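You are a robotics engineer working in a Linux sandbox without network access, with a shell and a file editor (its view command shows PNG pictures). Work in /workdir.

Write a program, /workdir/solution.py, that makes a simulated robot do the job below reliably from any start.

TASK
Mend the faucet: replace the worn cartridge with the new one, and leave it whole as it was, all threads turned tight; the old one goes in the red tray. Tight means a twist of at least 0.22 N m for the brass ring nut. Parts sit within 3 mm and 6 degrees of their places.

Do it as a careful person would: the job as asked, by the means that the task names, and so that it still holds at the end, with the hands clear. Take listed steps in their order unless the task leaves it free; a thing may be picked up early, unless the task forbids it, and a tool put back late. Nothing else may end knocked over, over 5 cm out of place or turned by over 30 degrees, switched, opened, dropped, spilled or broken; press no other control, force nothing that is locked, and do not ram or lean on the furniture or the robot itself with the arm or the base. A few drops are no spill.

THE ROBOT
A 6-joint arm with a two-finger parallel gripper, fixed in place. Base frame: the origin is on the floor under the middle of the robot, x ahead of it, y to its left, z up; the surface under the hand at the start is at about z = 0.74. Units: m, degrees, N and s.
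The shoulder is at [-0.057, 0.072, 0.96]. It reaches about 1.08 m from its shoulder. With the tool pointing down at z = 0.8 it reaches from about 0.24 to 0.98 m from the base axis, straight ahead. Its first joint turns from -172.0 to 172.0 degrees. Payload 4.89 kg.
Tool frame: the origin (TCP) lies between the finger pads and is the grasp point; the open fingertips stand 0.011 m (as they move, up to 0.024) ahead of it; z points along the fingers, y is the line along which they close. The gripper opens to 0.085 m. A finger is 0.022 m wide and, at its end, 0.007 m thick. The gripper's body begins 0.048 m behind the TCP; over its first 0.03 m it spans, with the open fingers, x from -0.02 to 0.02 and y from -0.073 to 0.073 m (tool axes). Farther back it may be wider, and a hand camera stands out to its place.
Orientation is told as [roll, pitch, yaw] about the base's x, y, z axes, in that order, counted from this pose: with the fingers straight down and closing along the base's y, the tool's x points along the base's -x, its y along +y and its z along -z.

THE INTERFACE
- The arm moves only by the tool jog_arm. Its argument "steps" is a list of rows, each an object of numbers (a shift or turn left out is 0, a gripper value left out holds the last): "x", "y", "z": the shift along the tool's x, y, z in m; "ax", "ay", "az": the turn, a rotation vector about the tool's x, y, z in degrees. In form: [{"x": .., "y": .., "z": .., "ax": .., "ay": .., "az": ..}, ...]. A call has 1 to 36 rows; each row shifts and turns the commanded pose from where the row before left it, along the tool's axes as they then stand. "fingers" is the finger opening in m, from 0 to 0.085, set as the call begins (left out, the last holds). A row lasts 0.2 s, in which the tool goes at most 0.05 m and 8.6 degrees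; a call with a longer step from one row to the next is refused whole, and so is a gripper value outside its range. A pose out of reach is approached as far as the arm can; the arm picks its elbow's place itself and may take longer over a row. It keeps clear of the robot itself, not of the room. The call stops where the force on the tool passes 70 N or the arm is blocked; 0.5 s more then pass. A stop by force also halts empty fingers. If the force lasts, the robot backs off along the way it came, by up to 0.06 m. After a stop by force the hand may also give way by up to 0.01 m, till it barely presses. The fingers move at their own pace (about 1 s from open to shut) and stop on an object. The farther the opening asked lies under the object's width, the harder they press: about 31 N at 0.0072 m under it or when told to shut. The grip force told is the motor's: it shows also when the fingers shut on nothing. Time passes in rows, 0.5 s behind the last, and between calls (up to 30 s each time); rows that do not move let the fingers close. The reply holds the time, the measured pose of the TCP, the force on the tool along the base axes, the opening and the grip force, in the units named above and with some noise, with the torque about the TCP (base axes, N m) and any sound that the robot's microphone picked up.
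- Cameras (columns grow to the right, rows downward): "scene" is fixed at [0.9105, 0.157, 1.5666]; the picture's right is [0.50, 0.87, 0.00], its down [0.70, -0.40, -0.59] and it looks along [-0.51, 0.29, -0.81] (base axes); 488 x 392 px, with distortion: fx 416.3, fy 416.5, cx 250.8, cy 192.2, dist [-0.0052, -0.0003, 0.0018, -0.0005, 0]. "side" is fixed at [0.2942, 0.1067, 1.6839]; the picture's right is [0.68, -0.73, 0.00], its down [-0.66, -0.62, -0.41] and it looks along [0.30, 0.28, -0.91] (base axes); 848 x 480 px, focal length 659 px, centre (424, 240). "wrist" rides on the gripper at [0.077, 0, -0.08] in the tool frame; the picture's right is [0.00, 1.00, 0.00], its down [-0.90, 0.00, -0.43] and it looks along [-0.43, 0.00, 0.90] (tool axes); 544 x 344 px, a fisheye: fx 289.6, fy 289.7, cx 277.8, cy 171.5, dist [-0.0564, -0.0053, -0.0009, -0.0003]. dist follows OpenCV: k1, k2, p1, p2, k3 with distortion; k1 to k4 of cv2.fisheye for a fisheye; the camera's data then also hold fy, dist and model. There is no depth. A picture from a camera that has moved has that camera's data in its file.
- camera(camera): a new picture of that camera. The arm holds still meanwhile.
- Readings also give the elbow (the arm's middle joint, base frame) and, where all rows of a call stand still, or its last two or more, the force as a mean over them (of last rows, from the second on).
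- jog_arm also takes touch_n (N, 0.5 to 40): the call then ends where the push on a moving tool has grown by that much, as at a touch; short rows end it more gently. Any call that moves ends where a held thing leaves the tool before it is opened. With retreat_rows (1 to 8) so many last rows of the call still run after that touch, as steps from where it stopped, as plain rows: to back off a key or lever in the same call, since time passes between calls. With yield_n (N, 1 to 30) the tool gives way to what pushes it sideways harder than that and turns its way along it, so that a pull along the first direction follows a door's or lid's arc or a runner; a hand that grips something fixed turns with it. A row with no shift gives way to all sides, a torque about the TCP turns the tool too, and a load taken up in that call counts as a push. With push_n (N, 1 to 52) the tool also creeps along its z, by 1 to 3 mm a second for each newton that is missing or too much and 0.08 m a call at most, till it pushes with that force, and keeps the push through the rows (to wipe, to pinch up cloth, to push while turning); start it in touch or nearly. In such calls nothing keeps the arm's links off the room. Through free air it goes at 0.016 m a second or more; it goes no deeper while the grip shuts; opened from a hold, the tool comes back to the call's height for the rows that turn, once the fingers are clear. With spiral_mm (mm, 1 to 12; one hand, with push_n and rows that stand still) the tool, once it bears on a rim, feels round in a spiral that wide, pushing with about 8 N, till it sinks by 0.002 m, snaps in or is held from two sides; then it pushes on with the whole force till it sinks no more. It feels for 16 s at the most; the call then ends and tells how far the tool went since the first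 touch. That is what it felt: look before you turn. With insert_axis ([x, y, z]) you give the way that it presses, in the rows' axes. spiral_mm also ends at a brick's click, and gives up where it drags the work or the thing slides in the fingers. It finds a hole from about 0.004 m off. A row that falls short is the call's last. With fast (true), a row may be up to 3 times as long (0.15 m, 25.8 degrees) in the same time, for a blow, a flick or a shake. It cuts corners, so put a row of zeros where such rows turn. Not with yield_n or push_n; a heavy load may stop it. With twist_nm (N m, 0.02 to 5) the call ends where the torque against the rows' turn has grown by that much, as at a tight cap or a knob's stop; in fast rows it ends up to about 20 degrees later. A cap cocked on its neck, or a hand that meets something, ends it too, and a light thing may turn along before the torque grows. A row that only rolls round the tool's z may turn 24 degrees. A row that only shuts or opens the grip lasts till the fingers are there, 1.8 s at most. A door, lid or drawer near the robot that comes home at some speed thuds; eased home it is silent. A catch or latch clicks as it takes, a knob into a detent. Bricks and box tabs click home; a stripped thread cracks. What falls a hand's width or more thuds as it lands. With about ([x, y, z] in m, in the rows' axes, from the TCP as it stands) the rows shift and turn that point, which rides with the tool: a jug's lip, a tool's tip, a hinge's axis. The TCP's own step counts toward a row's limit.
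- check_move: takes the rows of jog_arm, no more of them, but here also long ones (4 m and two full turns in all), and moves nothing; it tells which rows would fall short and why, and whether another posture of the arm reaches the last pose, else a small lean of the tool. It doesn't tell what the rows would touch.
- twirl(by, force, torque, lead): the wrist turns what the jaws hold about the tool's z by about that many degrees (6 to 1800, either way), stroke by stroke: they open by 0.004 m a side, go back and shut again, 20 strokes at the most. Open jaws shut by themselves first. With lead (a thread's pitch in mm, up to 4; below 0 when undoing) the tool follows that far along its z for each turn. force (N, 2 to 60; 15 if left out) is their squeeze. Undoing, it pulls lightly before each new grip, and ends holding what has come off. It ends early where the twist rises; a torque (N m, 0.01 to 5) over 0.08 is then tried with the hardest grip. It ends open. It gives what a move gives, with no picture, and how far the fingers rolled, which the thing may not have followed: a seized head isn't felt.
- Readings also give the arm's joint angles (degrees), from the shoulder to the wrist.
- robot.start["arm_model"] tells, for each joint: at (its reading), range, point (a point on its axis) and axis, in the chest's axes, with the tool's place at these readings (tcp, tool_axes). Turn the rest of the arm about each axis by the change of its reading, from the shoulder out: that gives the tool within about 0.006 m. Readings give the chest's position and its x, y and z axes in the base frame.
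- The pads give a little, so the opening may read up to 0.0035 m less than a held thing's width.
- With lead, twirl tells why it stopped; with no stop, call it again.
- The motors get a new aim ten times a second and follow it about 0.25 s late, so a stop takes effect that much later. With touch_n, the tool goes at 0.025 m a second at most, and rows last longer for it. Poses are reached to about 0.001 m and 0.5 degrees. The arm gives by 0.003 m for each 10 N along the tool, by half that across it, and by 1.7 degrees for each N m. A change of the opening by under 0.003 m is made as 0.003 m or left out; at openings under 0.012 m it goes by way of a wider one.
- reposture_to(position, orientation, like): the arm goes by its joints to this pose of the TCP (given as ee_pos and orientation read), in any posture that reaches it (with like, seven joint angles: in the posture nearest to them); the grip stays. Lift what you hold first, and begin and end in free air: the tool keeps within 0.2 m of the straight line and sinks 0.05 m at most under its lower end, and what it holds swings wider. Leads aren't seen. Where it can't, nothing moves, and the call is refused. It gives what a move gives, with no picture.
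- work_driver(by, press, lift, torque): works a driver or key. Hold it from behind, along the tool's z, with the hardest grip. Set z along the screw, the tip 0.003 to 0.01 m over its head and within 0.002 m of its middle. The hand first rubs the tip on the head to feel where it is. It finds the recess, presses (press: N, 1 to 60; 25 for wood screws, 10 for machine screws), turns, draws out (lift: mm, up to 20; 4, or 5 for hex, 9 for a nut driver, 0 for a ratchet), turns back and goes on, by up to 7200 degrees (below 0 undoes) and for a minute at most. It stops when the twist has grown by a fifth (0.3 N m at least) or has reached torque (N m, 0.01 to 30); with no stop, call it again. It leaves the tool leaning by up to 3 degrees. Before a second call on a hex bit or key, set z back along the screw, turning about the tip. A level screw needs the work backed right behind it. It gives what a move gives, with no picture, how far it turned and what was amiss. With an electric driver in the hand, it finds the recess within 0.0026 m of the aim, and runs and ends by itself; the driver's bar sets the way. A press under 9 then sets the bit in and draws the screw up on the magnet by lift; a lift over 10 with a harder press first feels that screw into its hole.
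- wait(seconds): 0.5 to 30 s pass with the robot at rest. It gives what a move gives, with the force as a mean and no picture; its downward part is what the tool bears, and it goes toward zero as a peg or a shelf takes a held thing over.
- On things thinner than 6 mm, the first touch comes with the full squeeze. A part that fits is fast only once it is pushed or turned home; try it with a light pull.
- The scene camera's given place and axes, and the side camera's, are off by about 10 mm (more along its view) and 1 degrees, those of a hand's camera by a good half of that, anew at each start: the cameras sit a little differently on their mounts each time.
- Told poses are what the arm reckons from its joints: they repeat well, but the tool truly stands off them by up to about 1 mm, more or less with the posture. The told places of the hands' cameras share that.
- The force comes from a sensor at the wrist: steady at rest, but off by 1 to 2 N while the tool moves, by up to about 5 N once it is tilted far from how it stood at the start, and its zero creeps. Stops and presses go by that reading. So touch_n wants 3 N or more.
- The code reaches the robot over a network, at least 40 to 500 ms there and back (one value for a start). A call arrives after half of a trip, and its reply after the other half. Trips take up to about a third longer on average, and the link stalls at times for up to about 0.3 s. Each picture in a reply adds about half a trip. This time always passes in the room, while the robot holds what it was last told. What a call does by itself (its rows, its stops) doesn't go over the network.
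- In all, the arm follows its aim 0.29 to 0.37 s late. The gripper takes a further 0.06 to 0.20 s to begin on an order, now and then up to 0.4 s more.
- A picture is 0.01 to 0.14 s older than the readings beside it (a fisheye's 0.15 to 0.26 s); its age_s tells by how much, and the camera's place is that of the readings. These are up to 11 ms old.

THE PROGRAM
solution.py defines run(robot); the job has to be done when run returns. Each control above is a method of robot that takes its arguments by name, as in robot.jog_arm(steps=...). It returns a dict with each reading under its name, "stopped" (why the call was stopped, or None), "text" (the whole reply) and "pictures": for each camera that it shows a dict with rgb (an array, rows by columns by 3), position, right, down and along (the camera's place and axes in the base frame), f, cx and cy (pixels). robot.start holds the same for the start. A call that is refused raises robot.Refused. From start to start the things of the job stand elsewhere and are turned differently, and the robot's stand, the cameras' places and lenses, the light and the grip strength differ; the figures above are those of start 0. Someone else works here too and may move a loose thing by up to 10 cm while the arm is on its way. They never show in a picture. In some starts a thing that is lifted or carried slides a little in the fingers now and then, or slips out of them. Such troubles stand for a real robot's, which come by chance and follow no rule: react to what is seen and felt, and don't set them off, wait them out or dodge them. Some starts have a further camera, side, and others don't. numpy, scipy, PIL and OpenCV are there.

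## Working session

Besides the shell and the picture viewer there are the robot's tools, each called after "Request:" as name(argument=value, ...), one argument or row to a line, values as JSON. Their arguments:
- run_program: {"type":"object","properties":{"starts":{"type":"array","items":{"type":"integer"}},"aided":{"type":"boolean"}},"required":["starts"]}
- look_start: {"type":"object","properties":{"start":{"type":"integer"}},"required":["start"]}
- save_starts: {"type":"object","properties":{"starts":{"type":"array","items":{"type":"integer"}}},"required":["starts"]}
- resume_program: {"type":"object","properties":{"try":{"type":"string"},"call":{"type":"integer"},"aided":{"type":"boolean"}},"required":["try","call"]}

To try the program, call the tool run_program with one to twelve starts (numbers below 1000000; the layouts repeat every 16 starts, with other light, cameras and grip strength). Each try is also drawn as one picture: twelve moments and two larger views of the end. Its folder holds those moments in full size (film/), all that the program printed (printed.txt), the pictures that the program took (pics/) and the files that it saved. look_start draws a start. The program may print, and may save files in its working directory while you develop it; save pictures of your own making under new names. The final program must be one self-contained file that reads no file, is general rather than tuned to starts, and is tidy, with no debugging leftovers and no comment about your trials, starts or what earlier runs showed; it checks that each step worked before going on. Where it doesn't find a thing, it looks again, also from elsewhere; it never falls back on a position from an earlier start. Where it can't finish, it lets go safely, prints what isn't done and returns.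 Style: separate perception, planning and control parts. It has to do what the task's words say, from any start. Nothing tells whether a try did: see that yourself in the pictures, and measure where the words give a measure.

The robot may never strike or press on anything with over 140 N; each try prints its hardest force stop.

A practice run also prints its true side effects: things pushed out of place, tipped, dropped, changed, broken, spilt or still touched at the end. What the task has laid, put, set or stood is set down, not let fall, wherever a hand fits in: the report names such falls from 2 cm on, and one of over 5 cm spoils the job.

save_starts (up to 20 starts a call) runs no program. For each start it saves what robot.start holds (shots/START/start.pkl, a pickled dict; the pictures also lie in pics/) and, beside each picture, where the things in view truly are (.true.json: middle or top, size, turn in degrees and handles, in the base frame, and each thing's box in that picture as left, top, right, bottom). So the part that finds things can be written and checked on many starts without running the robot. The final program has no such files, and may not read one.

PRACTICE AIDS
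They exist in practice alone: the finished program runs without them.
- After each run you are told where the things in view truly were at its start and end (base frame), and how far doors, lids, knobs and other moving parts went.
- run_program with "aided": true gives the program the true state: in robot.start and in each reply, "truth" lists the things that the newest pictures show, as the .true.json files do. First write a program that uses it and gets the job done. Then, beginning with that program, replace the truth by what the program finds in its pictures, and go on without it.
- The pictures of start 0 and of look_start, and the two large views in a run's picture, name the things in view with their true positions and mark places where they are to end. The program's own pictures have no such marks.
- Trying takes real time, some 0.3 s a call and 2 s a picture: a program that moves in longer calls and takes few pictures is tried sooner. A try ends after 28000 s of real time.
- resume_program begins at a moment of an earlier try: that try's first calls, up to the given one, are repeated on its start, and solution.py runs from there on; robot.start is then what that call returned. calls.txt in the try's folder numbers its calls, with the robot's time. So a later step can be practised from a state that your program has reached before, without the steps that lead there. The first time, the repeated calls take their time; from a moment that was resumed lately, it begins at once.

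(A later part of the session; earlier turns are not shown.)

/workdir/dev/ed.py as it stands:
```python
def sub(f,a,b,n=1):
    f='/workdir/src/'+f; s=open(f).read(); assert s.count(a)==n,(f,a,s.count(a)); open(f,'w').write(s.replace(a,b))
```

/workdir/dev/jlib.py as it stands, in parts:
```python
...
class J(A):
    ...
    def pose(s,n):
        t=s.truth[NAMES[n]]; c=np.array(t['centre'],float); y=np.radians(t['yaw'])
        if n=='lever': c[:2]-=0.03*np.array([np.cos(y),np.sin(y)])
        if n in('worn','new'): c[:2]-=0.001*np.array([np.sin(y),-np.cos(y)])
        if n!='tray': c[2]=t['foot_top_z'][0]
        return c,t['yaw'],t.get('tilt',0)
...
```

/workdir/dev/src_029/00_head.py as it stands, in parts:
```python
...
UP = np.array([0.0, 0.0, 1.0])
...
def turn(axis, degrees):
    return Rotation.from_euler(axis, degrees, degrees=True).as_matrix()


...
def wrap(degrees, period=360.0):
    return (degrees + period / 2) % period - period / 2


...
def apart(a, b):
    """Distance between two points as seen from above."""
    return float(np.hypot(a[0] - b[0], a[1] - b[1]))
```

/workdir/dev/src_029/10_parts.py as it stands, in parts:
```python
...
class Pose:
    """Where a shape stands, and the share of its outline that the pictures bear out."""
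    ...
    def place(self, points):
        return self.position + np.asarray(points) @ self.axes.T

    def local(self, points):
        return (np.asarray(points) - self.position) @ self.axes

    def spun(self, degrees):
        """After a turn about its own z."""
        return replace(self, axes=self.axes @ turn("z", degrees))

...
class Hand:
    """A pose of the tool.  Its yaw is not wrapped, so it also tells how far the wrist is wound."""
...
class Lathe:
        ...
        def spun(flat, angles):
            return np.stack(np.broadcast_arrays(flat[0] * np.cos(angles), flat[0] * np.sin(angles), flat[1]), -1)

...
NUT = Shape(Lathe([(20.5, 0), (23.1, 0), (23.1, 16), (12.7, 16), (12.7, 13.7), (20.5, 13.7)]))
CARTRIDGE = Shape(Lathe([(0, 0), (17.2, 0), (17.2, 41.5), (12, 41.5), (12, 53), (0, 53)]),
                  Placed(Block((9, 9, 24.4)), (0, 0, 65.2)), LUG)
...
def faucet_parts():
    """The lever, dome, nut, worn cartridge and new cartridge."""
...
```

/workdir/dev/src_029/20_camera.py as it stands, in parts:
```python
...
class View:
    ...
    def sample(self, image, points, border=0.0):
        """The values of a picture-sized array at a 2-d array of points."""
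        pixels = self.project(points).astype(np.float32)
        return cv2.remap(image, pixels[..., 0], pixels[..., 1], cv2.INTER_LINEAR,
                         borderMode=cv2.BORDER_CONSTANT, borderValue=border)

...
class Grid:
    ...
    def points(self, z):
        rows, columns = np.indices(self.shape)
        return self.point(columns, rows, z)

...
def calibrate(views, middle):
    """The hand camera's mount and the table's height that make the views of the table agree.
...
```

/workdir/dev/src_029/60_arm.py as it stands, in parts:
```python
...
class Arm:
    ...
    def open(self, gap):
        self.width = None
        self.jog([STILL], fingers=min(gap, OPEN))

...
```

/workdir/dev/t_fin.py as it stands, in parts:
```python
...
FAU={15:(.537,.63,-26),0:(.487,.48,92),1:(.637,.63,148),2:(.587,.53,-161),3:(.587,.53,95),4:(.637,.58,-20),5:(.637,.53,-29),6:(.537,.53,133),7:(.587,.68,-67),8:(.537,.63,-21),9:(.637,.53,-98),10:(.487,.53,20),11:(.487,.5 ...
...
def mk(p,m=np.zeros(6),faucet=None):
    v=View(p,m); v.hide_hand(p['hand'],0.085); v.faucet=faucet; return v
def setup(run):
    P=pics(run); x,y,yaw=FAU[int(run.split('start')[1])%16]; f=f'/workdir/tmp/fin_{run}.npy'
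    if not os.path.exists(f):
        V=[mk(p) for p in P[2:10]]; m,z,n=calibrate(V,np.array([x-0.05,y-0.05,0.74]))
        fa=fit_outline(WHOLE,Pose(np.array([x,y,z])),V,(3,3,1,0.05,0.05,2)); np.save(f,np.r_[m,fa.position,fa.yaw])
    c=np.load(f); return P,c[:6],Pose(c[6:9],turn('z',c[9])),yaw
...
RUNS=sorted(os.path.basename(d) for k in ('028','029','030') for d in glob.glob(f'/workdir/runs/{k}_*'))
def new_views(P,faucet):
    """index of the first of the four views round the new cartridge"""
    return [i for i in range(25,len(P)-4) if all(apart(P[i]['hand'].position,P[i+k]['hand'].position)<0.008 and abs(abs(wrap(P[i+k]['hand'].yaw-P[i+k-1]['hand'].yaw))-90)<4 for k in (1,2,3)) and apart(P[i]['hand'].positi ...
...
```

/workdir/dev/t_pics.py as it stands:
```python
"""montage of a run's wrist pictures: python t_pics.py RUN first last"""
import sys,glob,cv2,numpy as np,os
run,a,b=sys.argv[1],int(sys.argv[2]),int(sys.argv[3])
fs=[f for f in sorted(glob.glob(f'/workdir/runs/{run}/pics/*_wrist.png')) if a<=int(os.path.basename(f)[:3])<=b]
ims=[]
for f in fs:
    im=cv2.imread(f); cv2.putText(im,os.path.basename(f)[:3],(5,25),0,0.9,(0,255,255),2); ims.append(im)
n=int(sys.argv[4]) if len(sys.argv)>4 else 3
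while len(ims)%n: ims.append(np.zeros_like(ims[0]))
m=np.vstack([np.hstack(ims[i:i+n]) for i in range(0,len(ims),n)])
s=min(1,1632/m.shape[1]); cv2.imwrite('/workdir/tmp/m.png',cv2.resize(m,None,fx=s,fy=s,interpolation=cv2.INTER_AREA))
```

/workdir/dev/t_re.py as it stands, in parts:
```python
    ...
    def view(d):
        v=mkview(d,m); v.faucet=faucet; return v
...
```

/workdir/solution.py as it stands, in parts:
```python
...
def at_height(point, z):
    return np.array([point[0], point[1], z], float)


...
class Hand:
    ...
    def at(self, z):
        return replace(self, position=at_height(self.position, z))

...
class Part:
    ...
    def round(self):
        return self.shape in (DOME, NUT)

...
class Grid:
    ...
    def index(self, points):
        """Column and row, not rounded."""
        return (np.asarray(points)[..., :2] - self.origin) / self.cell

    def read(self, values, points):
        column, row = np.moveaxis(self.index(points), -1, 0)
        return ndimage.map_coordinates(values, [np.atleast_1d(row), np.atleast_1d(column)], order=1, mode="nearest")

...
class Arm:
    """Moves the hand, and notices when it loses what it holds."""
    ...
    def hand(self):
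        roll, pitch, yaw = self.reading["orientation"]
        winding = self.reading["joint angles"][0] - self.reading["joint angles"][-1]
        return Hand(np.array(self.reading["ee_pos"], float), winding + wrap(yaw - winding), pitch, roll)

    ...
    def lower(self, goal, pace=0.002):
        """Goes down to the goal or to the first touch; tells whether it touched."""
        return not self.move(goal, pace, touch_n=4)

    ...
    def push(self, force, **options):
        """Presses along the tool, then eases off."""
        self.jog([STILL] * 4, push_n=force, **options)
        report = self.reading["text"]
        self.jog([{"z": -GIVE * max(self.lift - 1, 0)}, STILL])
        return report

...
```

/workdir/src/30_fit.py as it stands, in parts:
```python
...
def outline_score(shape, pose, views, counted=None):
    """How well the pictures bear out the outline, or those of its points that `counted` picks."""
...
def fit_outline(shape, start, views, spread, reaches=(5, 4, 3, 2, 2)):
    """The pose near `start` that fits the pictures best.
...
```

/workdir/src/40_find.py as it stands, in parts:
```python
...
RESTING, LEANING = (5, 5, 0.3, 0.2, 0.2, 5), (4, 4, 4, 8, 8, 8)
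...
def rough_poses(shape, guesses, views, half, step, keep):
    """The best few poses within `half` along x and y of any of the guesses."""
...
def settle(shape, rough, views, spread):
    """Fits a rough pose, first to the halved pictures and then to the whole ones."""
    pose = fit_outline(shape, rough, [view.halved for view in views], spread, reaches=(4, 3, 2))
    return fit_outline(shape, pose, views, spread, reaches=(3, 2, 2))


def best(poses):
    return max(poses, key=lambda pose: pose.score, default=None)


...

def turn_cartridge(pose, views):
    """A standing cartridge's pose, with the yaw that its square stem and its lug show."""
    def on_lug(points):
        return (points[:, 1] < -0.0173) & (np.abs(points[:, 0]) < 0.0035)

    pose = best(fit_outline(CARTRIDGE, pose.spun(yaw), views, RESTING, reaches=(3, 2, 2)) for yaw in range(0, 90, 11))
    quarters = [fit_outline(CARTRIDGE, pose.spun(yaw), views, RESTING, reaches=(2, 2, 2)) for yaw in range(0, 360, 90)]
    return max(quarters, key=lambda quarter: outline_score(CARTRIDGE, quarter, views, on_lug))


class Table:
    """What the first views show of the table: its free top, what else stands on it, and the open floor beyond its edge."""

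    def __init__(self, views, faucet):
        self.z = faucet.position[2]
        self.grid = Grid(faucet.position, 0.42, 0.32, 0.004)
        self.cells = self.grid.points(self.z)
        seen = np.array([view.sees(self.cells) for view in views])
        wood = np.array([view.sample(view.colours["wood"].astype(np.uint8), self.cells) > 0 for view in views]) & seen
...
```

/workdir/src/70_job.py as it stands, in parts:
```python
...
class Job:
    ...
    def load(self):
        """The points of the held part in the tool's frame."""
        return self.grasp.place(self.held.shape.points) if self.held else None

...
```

```bash
cd /workdir/dev; cat > t_lug5.py <<'E'
from t_fin import *
D={**pickle.load(open('../tmp/lug0.pkl','rb')),**pickle.load(open('../tmp/lug1.pkl','rb'))}
def on_lug(points): return (points[:, 1] < -0.0173) & (np.abs(points[:, 0]) < 0.0035)
def lug_paleness(pose, views):
    patch = pose.place([[(x, -0.0185, z) for x in np.linspace(-0.003, 0.003, 7) for z in (0.033, 0.035, 0.037)]])
    facing = min(views, key=lambda view: pose.local(view.position)[1] / apart(view.position, pose.position))
    return facing.sample(facing.rgb, patch).min(-1).mean()
for run in RUNS[int(sys.argv[1])::2]:
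    P,m,fa,yaw=setup(run); i,Q=D[run]; V=[mk(p,m,fa) for p in P[i:i+4]]; p=Pose(Q[0][0],turn('z',yaw)); t=time.time()
    ys=np.arange(-178,180,4); e=np.array([outline_score(CARTRIDGE,p.spun(y),V,on_lug) for y in ys]); t=time.time()-t
    b=np.array([lug_paleness(p.spun(y),V) for y in ys]); o=''
    for s in (e,e*b/100):
        k=s.argmax(); o+=f' | peak {ys[k]} {s[k]:.2f} else {s[np.abs(wrap(ys-ys[k]))>25].max():.2f}'
    r=fit_outline(CARTRIDGE,p.spun(ys[k]),V,RESTING,reaches=(2,2,2))
    print(run,o,f'refit {wrap(r.yaw-yaw):.1f} {t:.1f}s',flush=True)
E
(timeout 560 python t_lug5.py 0 > ../tmp/a.txt 2>&1 &); timeout 560 python t_lug5.py 1; sleep 8; cat ../tmp/a.txt
```

```text
029_start47  | peak 2 0.36 else 0.20 | peak -2 0.51 else 0.19 refit 0.3 0.6s
029_start49  | peak 2 0.29 else 0.19 | peak 2 0.32 else 0.17 refit 1.8 0.6s
029_start51  | peak 2 0.35 else 0.19 | peak -2 0.42 else 0.16 refit -2.2 0.6s
029_start53  | peak -2 0.35 else 0.20 | peak -2 0.51 else 0.18 refit -0.4 0.6s
029_start55  | peak 2 0.42 else 0.20 | peak 2 0.77 else 0.21 refit 0.5 0.6s
029_start57  | peak -2 0.33 else 0.18 | peak -2 0.32 else 0.14 refit -0.5 0.6s
030_start59  | peak 2 0.34 else 0.21 | peak 2 0.47 else 0.16 refit 1.0 0.6s
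030_start61  | peak -2 0.32 else 0.18 | peak 2 0.37 else 0.13 refit 0.2 0.6s
030_start63  | peak -2 0.39 else 0.19 | peak -2 0.99 else 0.19 refit -0.0 0.6s
030_start65  | peak -2 0.32 else 0.18 | peak -2 0.42 else 0.15 refit 0.4 0.6s
030_start67  | peak -2 0.31 else 0.19 | peak -2 0.32 else 0.13 refit -2.6 0.6s
030_start69  | peak 2 0.40 else 0.19 | peak 2 0.64 else 0.17 refit 2.4 0.6s
028_start46  | peak -2 0.37 else 0.20 | peak -2 0.45 else 0.16 refit -1.3 0.6s
029_start48  | peak -2 0.37 else 0.18 | peak -2 0.41 else 0.18 refit -1.6 0.6s
029_start50  | peak -2 0.31 else 0.21 | peak 2 0.33 else 0.14 refit -0.1 0.7s
029_start52  | peak 2 0.46 else 0.22 | peak 2 1.02 else 0.22 refit 1.7 0.7s
029_start54  | peak -2 0.36 else 0.21 | peak -2 0.50 else 0.20 refit -2.0 0.7s
029_start56  | peak -2 0.42 else 0.20 | peak -2 0.49 else 0.15 refit -1.7 0.6s
029_start58  | peak -2 0.41 else 0.20 | peak -2 0.51 else 0.13 refit -2.9 0.6s
030_start60  | peak 2 0.36 else 0.19 | peak 2 0.70 else 0.19 refit 1.6 0.6s
030_start62  | peak -2 0.32 else 0.20 | peak -2 0.42 else 0.15 refit -3.3 0.6s
030_start64  | peak -2 0.44 else 0.21 | peak -2 0.88 else 0.29 refit -3.6 0.6s
030_start66  | peak 2 0.36 else 0.19 | peak 2 0.52 else 0.19 refit 1.3 0.6s
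030_start68  | peak 2 0.46 else 0.19 | peak 2 0.99 else 0.20 refit 2.8 0.6s
030_start70  | peak -2 0.34 else 0.18 | peak -2 0.42 else 0.16 refit -0.4 0.6s
```

```bash
cd /workdir/dev; python - <<'E'
from ed import sub
s=open('../src/40_find.py').read()
old=s[s.index('def turn_cartridge'):s.index('class Table:')]
sub('40_find.py',old,'''def lug_evidence(pose, views):
    """How well the pictures show a cartridge's pale lug where this pose has it."""
    def on_lug(points):
        return (points[:, 1] < -0.0173) & (np.abs(points[:, 0]) < 0.0035)

    face = pose.place([[(x, -0.0185, z) for x in np.linspace(-0.003, 0.003, 7) for z in (0.033, 0.035, 0.037)]])
    facing = min(views, key=lambda view: pose.local(view.position)[1] / apart(view.position, pose.position))
    return outline_score(CARTRIDGE, pose, views, on_lug) * facing.sample(facing.rgb, face).min(-1).mean()


def turn_cartridge(pose, views, keyed):
    """A standing cartridge's pose, with the yaw that its square stem shows or, if it has to be `keyed`, its lug."""
    if keyed:
        starts = [max((pose.spun(yaw) for yaw in range(0, 360, 4)), key=lambda turned: lug_evidence(turned, views))]
    else:
        starts = [pose.spun(yaw) for yaw in range(0, 90, 11)]
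    return best(fit_outline(CARTRIDGE, start, views, RESTING, reaches=(3, 2, 2)) for start in starts)


''')
sub('70_job.py','turn_cartridge(pose, views)','turn_cartridge(pose, views, keyed)')
E
cat > t_lug6.py <<'E'
from t_fin import *
for run in RUNS[int(sys.argv[1])::2]:
    P,m,fa,yaw=setup(run); i=new_views(P,fa)[0]; V=[mk(p,m,fa) for p in P[i:i+4]]
    spot=at_height(P[i]['hand'].position,fa.position[2])
    poses=[settle(CARTRIDGE,r,V,RESTING) for y in (0,30,60) for r in rough_poses(CARTRIDGE,[Pose(spot,turn('z',y))],[v.halved for v in V],0.02,0.0025,1)]
    print(run,[round(wrap(turn_cartridge(p,V,True).yaw-yaw)) for p in poses],round(wrap(turn_cartridge(poses[0],V,False).yaw-yaw,90)),flush=True)
E
(timeout 560 python t_lug6.py 0 > ../tmp/a.txt 2>&1 &); timeout 560 python t_lug6.py 1; sleep 8; cat ../tmp/a.txt
cd ..; cat src/*.py > solution.py; cat >> solution.py <<'E'


def run(robot):
    arm = Arm(robot)
    def show(tag):
        print(tag, np.round(arm.hand.position, 4), round(arm.hand.yaw, 1), "F", arm.lift, "gap", arm.gap)
    def truth():
        print([t for t in robot.camera(camera="wrist")["truth"] if t["name"] == "new cartridge"])
    show("start"); truth()
    z = 0.7408 + 0.059 + 0.079
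    print("seat z", z)
    arm.lower(arm.hand.at(z - 0.003)); show("lower"); truth()
    for _ in range(2):
        print(arm.push(10, spiral_mm=4).split("\n")[-3:]); show("spiral"); truth()
        arm.lower(arm.hand.at(z - 0.003)); show("lower")
    arm.push(8); show("push"); truth()
E
```

```text
029_start47 [1, 1, 1] 6
029_start49 [2, 2, 2] 5
029_start51 [-2, -2, -1] -3
029_start53 [0, 0, 0] 0
029_start55 [1, 1, 0] 1
029_start57 [0, 0, 0] -1
030_start59 [1, 1, 1] 6
030_start61 [-1, -1, -1] 6
030_start63 [0, 1, 1] 6
030_start65 [1, 1, 0] 5
030_start67 [-2, -2, -2] -3
030_start69 [2, 3, 2] 6
028_start46 [-1, -1, -1] -3
029_start48 [-2, -2, -2] -2
029_start50 [0, 0, 0] -2
029_start52 [2, 2, 2] 3
029_start54 [-2, -2, -2] 1
029_start56 [-2, -2, -2] -2
029_start58 [-3, -3, -3] -3
030_start60 [2, 2, 1] 2
030_start62 [-3, -3, -3] -10
030_start64 [-3, -4, -3] -4
030_start66 [1, 1, 1] -1
030_start68 [3, 3, 3] 9
030_start70 [0, 0, 0] -3
```

Request:
resume_program(
  try="030_start62",
  call=173,
  aided=true,
)

```text
start 62: the program ran to its end; ended at 482 s after 14 calls; force stops 0; side effects: mixer cartridge is still touched; picture: runs/032_start62/film.png
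truly, at the start (base frame, m): new cartridge middle [0.369, 0.465, 0.779], turned -93.0 degrees; chrome dome cover middle [0.587, 0.58, 0.841], turned 0.0 degrees; chrome lever middle [0.617, 0.58, 0.879], turned 0.0 degrees; red tray top [0.776, 0.435, 0.744], turned 0.0 degrees; red tube middle [0.069, 0.485, 0.744]; red tube plug middle [0.029, 0.597, 0.748], turned 0.0 degrees; red tube plug middle [0.109, 0.597, 0.748], turned 0.0 degrees; green tube plug middle [0.162, 0.597, 0.748], turned 0.0 degrees; green tube middle [0.202, 0.484, 0.744]; green tube plug middle [0.242, 0.597, 0.748], turned 0.0 degrees
truly, at the end (base frame, m): new cartridge middle [0.587, 0.579, 0.847], turned 90.0 degrees; chrome dome cover middle [0.466, 0.5, 0.755], turned -6.0 degrees; brass ring nut middle [0.557, 0.46, 0.748], turned 10.0 degrees; chrome lever middle [0.437, 0.579, 0.758], turned 0.0 degrees; worn cartridge middle [0.764, 0.426, 0.783], turned 0.0 degrees; red tray top [0.776, 0.435, 0.744], turned 0.0 degrees; faucet leaflet middle [0.597, 0.799, 0.873], turned 13.0 degrees; red tray middle [0.776, 0.435, 0.754], turned 0.0 degrees; green tube plug middle [0.242, 0.597, 0.748], turned 0.0 degrees; green tube middle [0.202, 0.484, 0.744]; green tube plug middle [0.162, 0.597, 0.748], turned 0.0 degrees
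start [0.587  0.5794 0.9278] -0.3 F -1.8 gap 0.0095
[{'name': 'new cartridge', 'centre': [0.587, 0.579, 0.888], 'size': [0.035, 0.037, 0.078], 'yaw': 89.0, 'tilt': 0, 'foot_top_z': [0.849, 0.927]}]
seat z 0.8788
lower [0.5876 0.5799 0.9058] -0.3 F -2.2 gap 0.0092
[{'name': 'new cartridge', 'centre': [0.588, 0.58, 0.866], 'size': [0.035, 0.037, 0.078], 'yaw': 89.0, 'tilt': 0, 'foot_top_z': [0.827, 0.905]}]
['chest position: [-0.0, 0.0001, 0.96]', 'chest axes: [[1.0, -0.0001, 0.0], [0.0001, 1.0, 0.0], [0.0, 0.0, 1.0]]', 'stopped in row 4: it sank and bears again, or is held from two sides; the commanded pose is now the measured one']
spiral [0.5867 0.5779 0.8873] -0.3 F -1.9 gap 0.0092
[{'name': 'new cartridge', 'centre': [0.588, 0.579, 0.848], 'size': [0.035, 0.037, 0.078], 'yaw': 90.0, 'tilt': 3, 'foot_top_z': [0.808, 0.888]}]
lower [0.5869 0.5778 0.8865] -0.4 F -0.6 gap 0.0092
['chest position: [-0.0, 0.0001, 0.96]', 'chest axes: [[1.0, 0.0001, -0.0001], [-0.0001, 1.0, 0.0], [0.0001, 0.0, 1.0]]', 'stopped in row 4: it sank and bears again, or is held from two sides; the commanded pose is now the measured one']
spiral [0.5864 0.578  0.8865] 0.1 F -5.6 gap 0.0092
[{'name': 'new cartridge', 'centre': [0.587, 0.579, 0.847], 'size': [0.035, 0.037, 0.078], 'yaw': 90.0, 'tilt': 3, 'foot_top_z': [0.807, 0.887]}]
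lower [0.5864 0.578  0.8865] 0.1 F -0.8 gap 0.0092
push [0.5863 0.5781 0.8863] 0.1 F 3.3 gap 0.0092
[{'name': 'new cartridge', 'centre': [0.587, 0.579, 0.847], 'size': [0.035, 0.037, 0.078], 'yaw': 90.0, 'tilt': 3, 'foot_top_z': [0.806, 0.887]}]
```

```bash
cd /workdir; cp dev/solution_030.py solution.py
```

```text
(no output)
```

```bash
cd /workdir/dev; cat > t_conf.py <<'E'
from t_fin import *
lever,dome,nut,worn,new=faucet_parts()
for run in RUNS[int(sys.argv[1])::2]:
    P,m,fa,yaw=setup(run); i0=new_views(P,fa)[0]; x,y,_=FAU[int(run.split('start')[1])%16]; fa=Pose(np.array([x+0.0003,y-0.0002,fa.position[2]]),fa.axes)
    pairs=[i for i in range(i0+4,len(P)-1) if all(apart(P[i+k]['hand'].position,fa.position)<0.006 for k in (0,1)) and P[i+1]['n']-P[i]['n']<4 and P[i]['n']-P[i-1]['n']>12]
    o=''
    for part,i in zip((new,nut,dome,lever,lever),pairs if len(pairs)==5 else pairs[:1]):
        V=[mk(p,m,fa) for p in P[i:i+2]]; seat=fa.position+part.seat*UP
        F=[fit_outline(part.shape,Pose(seat+r*UP,fa.axes),V,(2,2,1.5,0.2,0.2,2),reaches=(3,2,2)) for r in (0,0.008)]
        o+=f' | {part.name[:3]} '+' '.join(f'{(f.position-seat)[2]*1000:4.1f}:{f.score:.2f}' for f in F)
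    print(run[4:],o,flush=True)
E
(timeout 560 python t_conf.py 0 > ../tmp/a.txt 2>&1 &); timeout 560 python t_conf.py 1; sleep 5; cat ../tmp/a.txt
```

```text
start47  | new -0.3:0.57  4.9:0.43 | nut -0.0:0.61  6.5:0.27 | dom  0.8:0.48  7.7:0.28 | lev  0.6:0.54  6.3:0.30 | lev -0.8:0.53  6.3:0.27
start49  | new -1.4:0.58  8.2:0.33 | nut -0.8:0.61  5.7:0.26 | dom -0.9:0.46  7.0:0.29 | lev  0.0:0.58  8.6:0.23 | lev -0.8:0.59  8.0:0.23
start51  | new -0.5:0.54  5.0:0.37 | nut  0.2:0.57  5.1:0.34 | dom  0.3:0.52  7.4:0.32 | lev  1.0:0.53  5.4:0.35 | lev  0.5:0.51  7.6:0.25
start53  | new -0.8:0.53  6.1:0.35 | nut -0.8:0.58  5.3:0.29 | dom -0.9:0.47  6.3:0.33 | lev  0.5:0.56  3.8:0.41 | lev -0.4:0.56  6.0:0.29
start55  | new -0.9:0.52  8.7:0.33 | nut -0.8:0.61  3.8:0.37 | dom -0.2:0.47  6.6:0.30 | lev -0.2:0.61  5.7:0.29 | lev -1.1:0.61  7.3:0.21
start57  | new -0.8:0.53  4.7:0.41 | nut -0.3:0.58  5.3:0.32 | dom -0.2:0.49  7.9:0.28 | lev  0.8:0.57  4.9:0.35 | lev -0.5:0.57  6.6:0.28
start59  | new  0.3:0.47  9.5:0.27 | nut -0.2:0.58  8.3:0.21 | dom -0.3:0.51  8.2:0.24 | lev  0.8:0.56  8.2:0.24 | lev -0.7:0.56  7.1:0.24
start61  | new -0.1:0.49  6.2:0.35 | nut  0.1:0.60  5.6:0.30 | dom  0.8:0.44  7.5:0.28 | lev  1.7:0.45  7.6:0.30 | lev  0.0:0.51  6.2:0.31
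start63  | new  0.1:0.56  5.1:0.41 | nut  0.1:0.54  5.8:0.35 | dom  0.3:0.53  6.7:0.30 | lev  0.7:0.59  6.4:0.37 | lev -0.3:0.62  7.5:0.27
start65  | new -0.0:0.53  6.0:0.35 | nut -0.1:0.63  4.1:0.39 | dom  0.7:0.47  7.7:0.33 | lev  0.7:0.60  6.0:0.31 | lev -0.5:0.63  8.3:0.22
start67  | new -0.5:0.44  8.0:0.28 | nut -0.3:0.57  4.3:0.37 | dom  0.1:0.45  7.8:0.26 | lev  0.5:0.46  5.9:0.24 | lev -0.2:0.45  5.3:0.25
start69  | new -1.2:0.50  8.1:0.27 | nut -0.7:0.62  5.6:0.26 | dom -1.1:0.47  7.9:0.28 | lev  0.4:0.55  4.9:0.35 | lev -0.7:0.54  7.3:0.23
start46  | new -0.2:0.56  4.9:0.45 | nut -0.2:0.62  5.5:0.32 | dom  0.2:0.47  8.0:0.29 | lev  1.1:0.57  6.0:0.37 | lev -0.0:0.58  5.7:0.36
start48  | new  0.6:0.54  7.0:0.35 | nut  0.6:0.62  4.7:0.37 | dom  0.1:0.46  7.2:0.31 | lev  1.2:0.55  6.6:0.35 | lev  0.7:0.54  6.5:0.34
start50  | new -0.1:0.54  7.5:0.33 | nut  0.1:0.64  3.2:0.42 | dom -0.6:0.42  6.5:0.33 | lev  1.0:0.57  6.3:0.32 | lev  0.3:0.57  6.8:0.28
start52  | new -0.7:0.53 10.1:0.31 | nut -0.3:0.51  6.1:0.30 | dom -0.1:0.54  8.2:0.30 | lev  0.5:0.62  5.0:0.37 | lev -0.0:0.59  6.4:0.26
start54  | new  0.0:0.51  9.6:0.30 | nut  0.0:0.60  4.3:0.36 | dom -0.5:0.44  7.8:0.29 | lev  0.7:0.53  8.7:0.24 | lev -0.2:0.51  8.2:0.22
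start56  | new -0.0:0.53  8.5:0.32 | nut -0.8:0.60  6.1:0.21 | dom -0.4:0.47  7.3:0.26 | lev  0.3:0.63  5.6:0.28 | lev -1.2:0.66  6.8:0.21
start58  | new -0.4:0.50  6.3:0.33 | nut  0.1:0.60  4.0:0.39 | dom  0.6:0.45  8.1:0.27 | lev  0.8:0.58  6.2:0.35 | lev -0.6:0.58  7.7:0.22
start60  | new -0.3:0.50  8.0:0.29 | nut -0.1:0.58  6.2:0.21 | dom  0.2:0.52  6.5:0.35 | lev  1.3:0.55  5.4:0.35 | lev -0.3:0.53  4.7:0.35
start62  | new -0.0:0.27  7.4:0.27 | nut  1.1:0.38  7.3:0.28 | dom -0.5:0.33  7.1:0.25 | lev -0.3:0.52  8.0:0.19 | lev -1.5:0.52  7.7:0.17
start64  | new -0.1:0.53  3.6:0.45 | nut -0.2:0.57  5.3:0.35 | dom  1.0:0.56  7.2:0.35 | lev  1.0:0.57  4.3:0.44 | lev -0.5:0.62  5.2:0.34
start66  | new -0.3:0.48  9.4:0.30 | nut  0.0:0.57  4.8:0.31 | dom  0.8:0.50  7.2:0.29 | lev  0.5:0.47  8.8:0.22 | lev -1.1:0.49  7.8:0.23
start68  | new -0.3:0.46  9.2:0.30 | nut  0.3:0.60  4.7:0.35 | dom  0.3:0.50  7.3:0.28 | lev  0.2:0.54  8.5:0.24 | lev -1.0:0.53  7.8:0.24
start70  | new -0.5:0.48  9.5:0.27 | nut -0.9:0.57  5.0:0.31 | dom -0.5:0.47  7.6:0.30 | lev -0.0:0.62  7.9:0.27 | lev -0.9:0.60  9.1:0.25
```

```bash
cd /workdir/dev; cat > t_sharp.py <<'E'
import glob,cv2,numpy as np,os
def sharp(f):
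    g=cv2.imread(f).astype(np.float32).mean(-1)
    def grad(s):
        b=cv2.GaussianBlur(g,(0,0),s); return np.hypot(cv2.Sobel(b,-1,1,0),cv2.Sobel(b,-1,0,1))
    a,b=grad(0.8),grad(2.5); a=cv2.dilate(a,np.ones((3,3))); b=cv2.dilate(b,np.ones((3,3)))
    m=np.zeros(g.shape,bool); m[20:230,90:460]=True; m&=b>np.percentile(b[m],93)
    return np.median(a[m]/b[m])
R=[]
for d in sorted(glob.glob('/workdir/runs/02[3-9]_*')+glob.glob('/workdir/runs/030_*')):
    fs=sorted(glob.glob(d+'/pics/*_wrist.png'))[11:70:3]
    if len(fs)>5:
        s=[sharp(f) for f in fs]; R.append((np.median(s),min(s),max(s),os.path.basename(d)))
R.sort()
for r in R[:10]: print('%.2f %.2f %.2f %s'%r)
print(len(R),np.round([r[0] for r in R],2))
E
python t_sharp.py
```

```text
1.77 1.47 1.89 025_start25
1.79 1.58 2.00 030_start61
1.84 1.59 1.94 030_start62
1.85 1.69 1.89 030_start67
1.86 1.58 1.97 024_start0
1.87 1.59 2.09 027_start40
1.87 1.58 2.02 025_start27
1.89 1.55 2.01 026_start38
1.90 1.52 1.98 025_start19
1.91 1.57 1.97 025_start22
59 [1.77 1.79 1.84 1.85 1.86 1.87 1.87 1.89 1.9  1.91 1.94 1.94 1.94 1.96
 1.96 1.96 1.97 1.97 1.97 1.97 1.97 1.98 1.98 1.99 2.01 2.02 2.02 2.02
 2.02 2.03 2.03 2.03 2.04 2.06 2.06 2.06 2.07 2.07 2.07 2.07 2.08 2.09
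 2.09 2.09 2.09 2.12 2.12 2.13 2.13 2.14 2.14 2.15 2.15 2.16 2.17 2.17
 2.19 2.2  2.21]
```

```bash
cd /workdir/dev; cat > t_sharp2.py <<'E'
exec(open('t_sharp.py').read().split('R=[]')[0])
import sys,json
for r in sys.argv[1:]:
    fs=sorted(glob.glob(f'/workdir/runs/{r}/pics/*_wrist.png'))
    print(r,' '.join(f"{os.path.basename(f)[:3]}:{sharp(f):.2f}" for f in fs))
E
python t_sharp2.py 030_start62 030_start61 030_start67 029_start51; python t_pics.py 030_start62 388 420 4
```

```text
030_start62 000:1.84 004:1.62 007:1.65 010:1.76 012:1.88 014:1.80 017:1.84 019:1.79 021:1.85 024:1.93 027:1.69 031:1.94 033:1.81 036:1.83 050:1.71 060:1.73 062:1.63 066:1.84 068:1.86 071:1.85 084:1.69 094:1.66 096:1.78 100:1.86 102:1.92 104:1.81 107:1.87 109:1.81 111:1.92 113:1.89 135:1.65 144:1.66 146:1.79 150:1.86 152:1.93 154:1.88 166:1.64 175:1.57 177:1.65 179:1.71 181:1.65 183:1.74 185:1.59 188:1.65 217:1.85 219:1.92 222:1.65 224:1.79 226:1.73 261:1.71 270:1.64 272:1.81 274:1.75 305:1.84 307:1.92 366:1.79 368:1.63 370:1.79 390:1.86 392:1.84 395:1.65 397:1.54 399:1.59 417:1.81 419:1.93 442:1.84 444:1.94
030_start61 000:1.66 004:1.71 007:1.76 010:1.63 012:1.84 014:1.64 017:1.75 019:1.83 022:1.87 024:1.91 027:1.68 031:1.86 033:1.61 036:1.62 046:1.82 056:1.77 059:1.78 062:1.71 065:1.83 067:1.82 080:1.63 090:1.67 092:1.63 096:1.84 098:1.79 101:1.75 103:1.83 105:1.79 108:1.80 110:1.81 132:1.77 141:1.83 143:1.78 147:1.83 149:1.96 151:2.00 160:1.77 169:1.61 172:1.66 175:1.68 177:1.59 179:1.74 181:1.49 184:1.57 204:1.84 206:1.95 209:1.83 211:1.78 214:1.70 238:1.78 240:1.80 258:1.64 260:1.52 262:1.58 286:1.72 288:1.86 291:1.78 293:1.78 296:1.74 319:1.61 321:1.87 341:1.57 344:1.86
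030_start67 000:1.56 004:1.89 007:1.79 010:1.63 012:1.91 014:1.77 017:1.84 020:1.83 022:1.88 025:1.94 027:1.70 032:1.87 034:1.86 037:1.87 047:1.70 057:1.71 060:1.64 063:1.74 066:1.88 069:1.90 079:1.71 088:1.81 091:1.74 094:1.88 097:1.87 099:1.87 101:1.78 104:1.87 106:1.88 108:1.88 129:1.75 138:1.73 140:1.85 144:1.89 146:1.90 148:1.89 157:1.87 166:1.78 169:1.77 171:1.75 173:1.77 175:1.81 177:1.83 180:1.72 201:1.89 203:1.92 206:1.70 208:1.85 211:1.75 235:1.89 237:1.88 255:1.70 257:1.82 259:1.78 279:1.76 281:1.88 284:1.69 286:1.63 289:1.71 296:1.82 298:1.55 301:1.73 324:1.86 326:1.89 347:1.86 349:1.88
029_start51 000:1.83 004:2.12 007:2.10 010:1.87 012:2.22 014:1.85 017:2.02 019:2.18 021:2.19 024:2.25 026:1.82 031:2.00 033:2.08 036:2.10 050:1.57 060:1.34 062:1.83 066:1.91 068:2.09 071:2.07 084:2.01 094:2.16 096:1.86 100:2.20 102:2.05 105:2.09 107:2.15 109:2.10 112:2.05 114:2.10 137:2.01 146:1.92 148:1.98 152:2.20 154:2.07 156:2.20 168:2.09 177:1.78 180:1.89 182:1.92 184:1.98 186:2.09 188:1.87 191:2.01 214:2.17 216:2.09 219:1.79 221:1.98 224:1.79 235:1.77 237:1.98 240:1.84 242:1.97 244:1.49 265:2.06 267:2.10 284:1.80 286:2.16 288:1.96 309:1.93 311:2.07 314:1.36 316:1.84 318:1.34 338:2.09 340:2.02 363:2.08 365:2.02
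```

View /workdir/tmp/m.png

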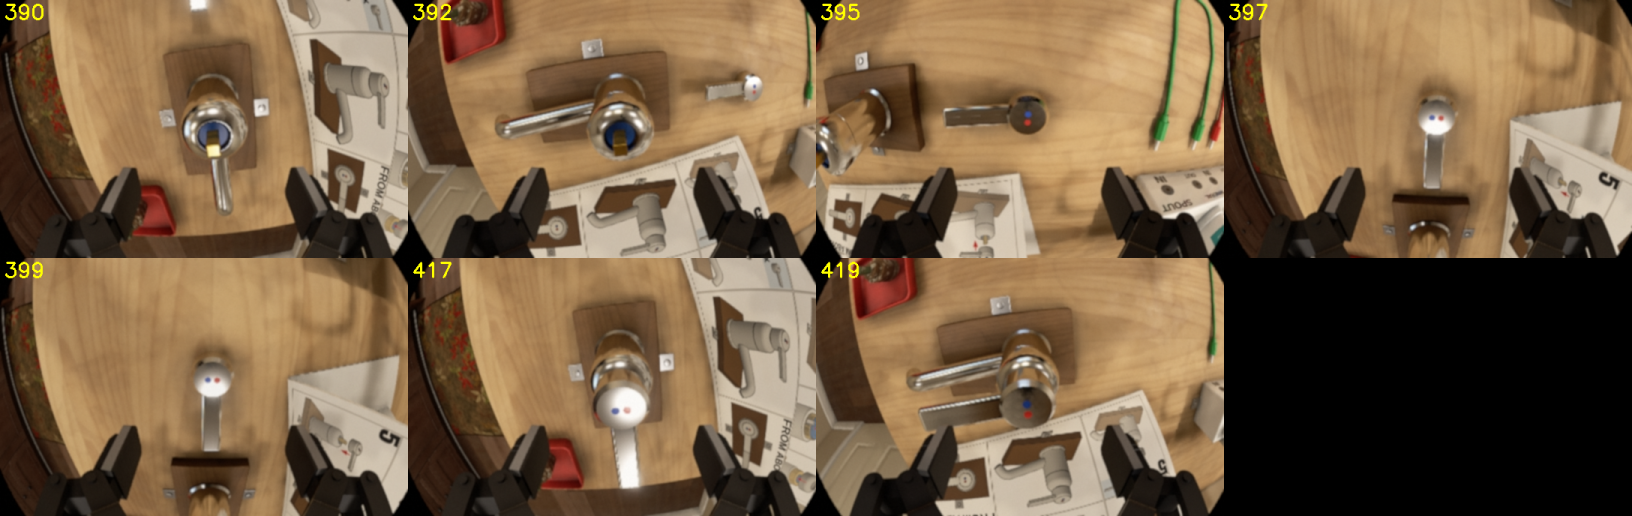

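```bash
cd /workdir/dev; cat > t_calq.py <<'E'
from t_fin import *
D={**pickle.load(open('../tmp/lug0.pkl','rb')),**pickle.load(open('../tmp/lug1.pkl','rb'))}
for run in RUNS:
    P,m,fa,yaw=setup(run); i,Q=D[run]; V=[mk(p,m,fa) for p in P[i:i+4]]; p=Pose(Q[0][0],turn('z',yaw))
    F=[fit_outline(CARTRIDGE,p,[v],(5,5,0.01,0.01,0.01,1)) for v in V]
    e=np.array([(f.position-p.position)@Hand(0,q['hand'].yaw).axes for f,q in zip(F,P[i:i+4])])[:,:2]*1000
    print(run[4:],'mount',m[:3]*1000,np.degrees(m[3:]),'z %.1f'%(fa.position[2]*1000),'view err',e.mean(0),'single %.2f joint %.2f'%(np.mean([f.score for f in F]),outline_score(CARTRIDGE,p,V)))
E
python t_calq.py
```

```text
start46 mount [1.22 3.53 9.95] [-0.15 -0.28 -0.02] z 741.3 view err [-0.05  0.15] single 0.59 joint 0.57
start47 mount [-1.26 -0.32 -1.02] [0.01 0.41 0.13] z 740.5 view err [-0.27 -0.13] single 0.54 joint 0.52
start48 mount [-0.42  0.65  5.31] [-0.15  0.58 -0.25] z 740.6 view err [-0.09 -0.07] single 0.57 joint 0.55
start49 mount [ 0.32 -1.19  0.58] [-0.53  0.39  0.18] z 740.7 view err [-0.19  0.02] single 0.52 joint 0.50
start50 mount [-2.03  4.03 -4.73] [-0.02 -0.5  -0.03] z 740.3 view err [-0.12 -0.26] single 0.55 joint 0.53
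start51 mount [-0.46 -2.22 11.19] [-0.25  0.04  0.07] z 739.6 view err [-0.17 -0.08] single 0.55 joint 0.54
start52 mount [ 0.12 -5.04 -5.64] [-0.25 -0.22 -0.01] z 739.2 view err [ 0.18 -0.03] single 0.57 joint 0.55
start53 mount [ 3.63  5.11 17.3 ] [-0.34 -0.18  0.21] z 740.2 view err [-0.02  0.33] single 0.59 joint 0.56
start54 mount [ 3.47 -2.32  0.02] [-0.14  0.4  -0.6 ] z 739.9 view err [-0.19 -0.39] single 0.53 joint 0.48
start55 mount [-0.05  1.87  1.99] [-0.34  0.49 -0.68] z 740.3 view err [ 0.06 -0.15] single 0.55 joint 0.53
start56 mount [  0.65  -0.94 -11.84] [ 0.09  0.76 -0.22] z 740.6 view err [0.   0.49] single 0.58 joint 0.52
start57 mount [-1.65  2.01 17.12] [ 0.27 -0.16  0.45] z 740.8 view err [-0.12  0.18] single 0.59 joint 0.56
start58 mount [-2.79  1.65  9.32] [0.22 0.01 0.26] z 740.4 view err [-0.15  0.16] single 0.50 joint 0.49
start59 mount [ 8.23 -4.84  2.01] [ 0.17 -0.43  0.31] z 740.7 view err [-0.18  0.13] single 0.54 joint 0.51
start60 mount [-2.57  3.47  0.1 ] [0.15 0.07 0.03] z 740.2 view err [ 0.01 -0.47] single 0.55 joint 0.49
start61 mount [ 1.12 -2.5  -4.75] [ 0.18 -0.19 -0.12] z 740.0 view err [-0.16 -0.21] single 0.48 joint 0.46
start62 mount [-1.21  1.25 -0.99] [-0.03 -0.52  0.28] z 740.8 view err [0.04 0.78] single 0.51 joint 0.38
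start63 mount [ 2.69 -2.72  1.71] [-0.33 -0.53 -0.56] z 740.2 view err [-0.08  0.17] single 0.56 joint 0.55
start64 mount [  1.43   1.87 -11.07] [-0.17 -0.35  0.09] z 739.1 view err [-0.19  0.14] single 0.54 joint 0.52
start65 mount [ 0.19  1.68 -1.11] [-0.77 -0.58  0.01] z 740.6 view err [-0.08  0.02] single 0.51 joint 0.50
start66 mount [-1.56 -1.    5.1 ] [-0.37  0.63 -0.32] z 739.8 view err [-0.24 -0.5 ] single 0.56 joint 0.48
start67 mount [  6.18  -1.97 -14.99] [-0.6  -0.44 -0.32] z 740.4 view err [-0.01  0.09] single 0.49 joint 0.48
start68 mount [-2.4  -2.82  2.19] [-0.38  0.29 -0.15] z 739.4 view err [-0.04 -0.38] single 0.52 joint 0.48
start69 mount [-1.82  1.89  9.91] [ 0.1   0.07 -0.38] z 741.0 view err [-0.02 -0.19] single 0.55 joint 0.53
start70 mount [ 0.02 -6.15  4.28] [ 0.51 -0.49  0.51] z 739.8 view err [-0.3   0.51] single 0.53 joint 0.46
```

```bash
cd /workdir/dev; cat > t_calq2.py <<'E'
from t_fin import *
D={**pickle.load(open('../tmp/lug0.pkl','rb')),**pickle.load(open('../tmp/lug1.pkl','rb'))}
lever,dome,nut,worn,new=faucet_parts()
def err(shape,p,PP,m,fa):
    V=[mk(q,m,fa) for q in PP]; p=fit_outline(shape,p,V,(5,5,0.01,0.01,0.01,1))
    F=[fit_outline(shape,p,[v],(5,5,0.01,0.01,0.01,1)) for v in V]
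    e=np.array([(f.position-p.position)@Hand(0,q['hand'].yaw).axes for f,q in zip(F,PP)])[:,:2]*1000
    return f"{e.mean(0)} {p.score:.2f}"
names=sys.argv[1:]
for run in [r for r in RUNS if r[-2:] in names]:
    P,m,fa,yaw=setup(run); i,Q=D[run]; p=Pose(Q[0][0],turn('z',yaw))
    j=[j for j in range(12,len(P)-4) if all(apart(P[j+k]['hand'].position,fa.position)<0.006 for k in range(4)) and all(abs(wrap(P[j+k]['hand'].yaw-P[j+k-1]['hand'].yaw)+90)<4 for k in (1,2,3))][0]
    n=Pose(fa.position+0.088*UP)
    print(run[4:],'old   ',err(CARTRIDGE,p,P[i:i+4],m,fa),err(NUT,n,P[j:j+4],m,fa),m[:3]*1000,'z %.1f'%(fa.position[2]*1000),flush=True)
    for tag,sel in (('8+4',P[2:10]+P[i:i+4]),('4+4',P[2:10:2]+P[i:i+4])):
        V=[mk(q,m) for q in sel]; t=time.time(); m2,z,k=calibrate(V,fa.position+(-0.05,-0.05,0))
        p2=Pose(at_height(p.position,z),p.axes); n2=Pose(at_height(n.position,z+0.088))
        print('        ',tag,'  ',err(CARTRIDGE,p2,P[i:i+4],m2,fa),err(NUT,n2,P[j:j+4],m2,fa),m2[:3]*1000,'z %.1f'%(z*1000),k,f'{time.time()-t:.0f}s',flush=True)
E
(timeout 560 python t_calq2.py 62 70 66 60 46 > ../tmp/a.txt 2>&1 &); timeout 560 python t_calq2.py 56 54 68 52 65; sleep 15; cat ../tmp/a.txt
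```

```text
start52 old    [ 0.17 -0.02] 0.57 [ 0.85 -0.07] 0.44 [ 0.12 -5.04 -5.64] z 739.2
         8+4    [-0.03 -0.11] 0.57 [ 0.34 -0.07] 0.50 [ 0.03 -3.85 -4.65] z 739.8 6136 16s
         4+4    [-0.11 -0.17] 0.57 [ 0.25 -0.13] 0.50 [-0.14 -3.62 -4.45] z 739.8 2281 7s
start54 old    [-0.18 -0.39] 0.48 [ 0.25 -0.42] 0.50 [ 3.47 -2.32  0.02] z 739.9
         8+4    [-0.36 -0.18] 0.51 [ 0.33 -0.22] 0.52 [ 3.98 -2.67 -0.79] z 739.7 4432 17s
         4+4    [-0.35 -0.13] 0.52 [ 0.33 -0.18] 0.52 [ 4.15 -2.84 -0.67] z 739.3 1270 7s
start56 old    [-0.    0.47] 0.52 [0.79 0.47] 0.46 [  0.65  -0.94 -11.84] z 740.6
         8+4    [-0.03 -0.13] 0.57 [ 0.35 -0.16] 0.53 [ -0.54  -0.87 -11.89] z 739.5 4044 16s
         4+4    [ 0.01 -0.09] 0.57 [ 0.4  -0.13] 0.53 [ -0.51  -1.67 -11.41] z 738.4 1255 7s
start65 old    [-0.07  0.02] 0.51 [0.26 0.24] 0.54 [ 0.19  1.68 -1.11] z 740.6
         8+4    [-0.17  0.07] 0.51 [0.15 0.29] 0.54 [ 0.34  1.33 -1.39] z 739.9 4300 15s
         4+4    [-0.11  0.06] 0.51 [0.22 0.28] 0.54 [ 0.32  0.44 -0.13] z 738.4 1667 6s
start68 old    [-0.03 -0.37] 0.49 [ 0.57 -0.27] 0.48 [-2.4  -2.82  2.19] z 739.4
         8+4    [-0.07 -0.21] 0.51 [ 0.46 -0.11] 0.50 [-2.14 -3.58  2.33] z 738.3 5696 16s
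         4+4    [-0.05 -0.2 ] 0.51 [ 0.48 -0.1 ] 0.50 [-2.13 -3.5   2.43] z 738.3 2022 6s
start46 old    [-0.04  0.13] 0.58 [0.4 0.1] 0.52 [1.22 3.53 9.95] z 741.3
         8+4    [-0.   -0.05] 0.58 [ 0.48 -0.11] 0.52 [0.89 2.6  9.87] z 740.2 4662 14s
         4+4    [ 0.06 -0.08] 0.58 [ 0.54 -0.14] 0.51 [ 0.82  2.32 10.34] z 739.7 1514 6s
start60 old    [ 0.01 -0.46] 0.50 [ 0.52 -0.48] 0.48 [-2.57  3.47  0.1 ] z 740.2
         8+4    [-0.08 -0.11] 0.54 [ 0.43 -0.13] 0.52 [-1.85  3.49 -0.05] z 740.1 3828 14s
         4+4    [-0.06  0.06] 0.54 [0.45 0.03] 0.52 [-1.41  3.38  0.01] z 739.9 1095 6s
start62 old    [-0.05  0.75] 0.39 [0.72 0.57] 0.41 [-1.21  1.25 -0.99] z 740.8
         8+4    [0.01 0.02] 0.51 [ 0.31 -0.11] 0.52 [-2.66  1.39 -1.43] z 739.8 4480 15s
         4+4    [0.06 0.  ] 0.51 [ 0.36 -0.12] 0.51 [-2.8   0.77 -1.41] z 739.3 1594 6s
start66 old    [-0.25 -0.49] 0.48 [ 0.33 -0.54] 0.46 [-1.56 -1.    5.1 ] z 739.8
         8+4    [-0.25 -0.13] 0.55 [ 0.44 -0.17] 0.50 [-0.85 -1.81  4.46] z 739.0 3992 15s
         4+4    [-0.22 -0.01] 0.56 [ 0.42 -0.05] 0.51 [-0.51 -1.4   3.95] z 739.5 1425 6s
start70 old    [-0.25  0.5 ] 0.46 [0.65 0.46] 0.43 [ 0.02 -6.15  4.28] z 739.8
         8+4    [-0.27  0.24] 0.52 [0.4  0.24] 0.51 [-0.45 -6.46  2.99] z 738.9 5360 18s
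         4+4    [-0.11 -0.01] 0.54 [0.45 0.  ] 0.52 [-1.09 -6.43  2.57] z 739.0 1816 8s
```

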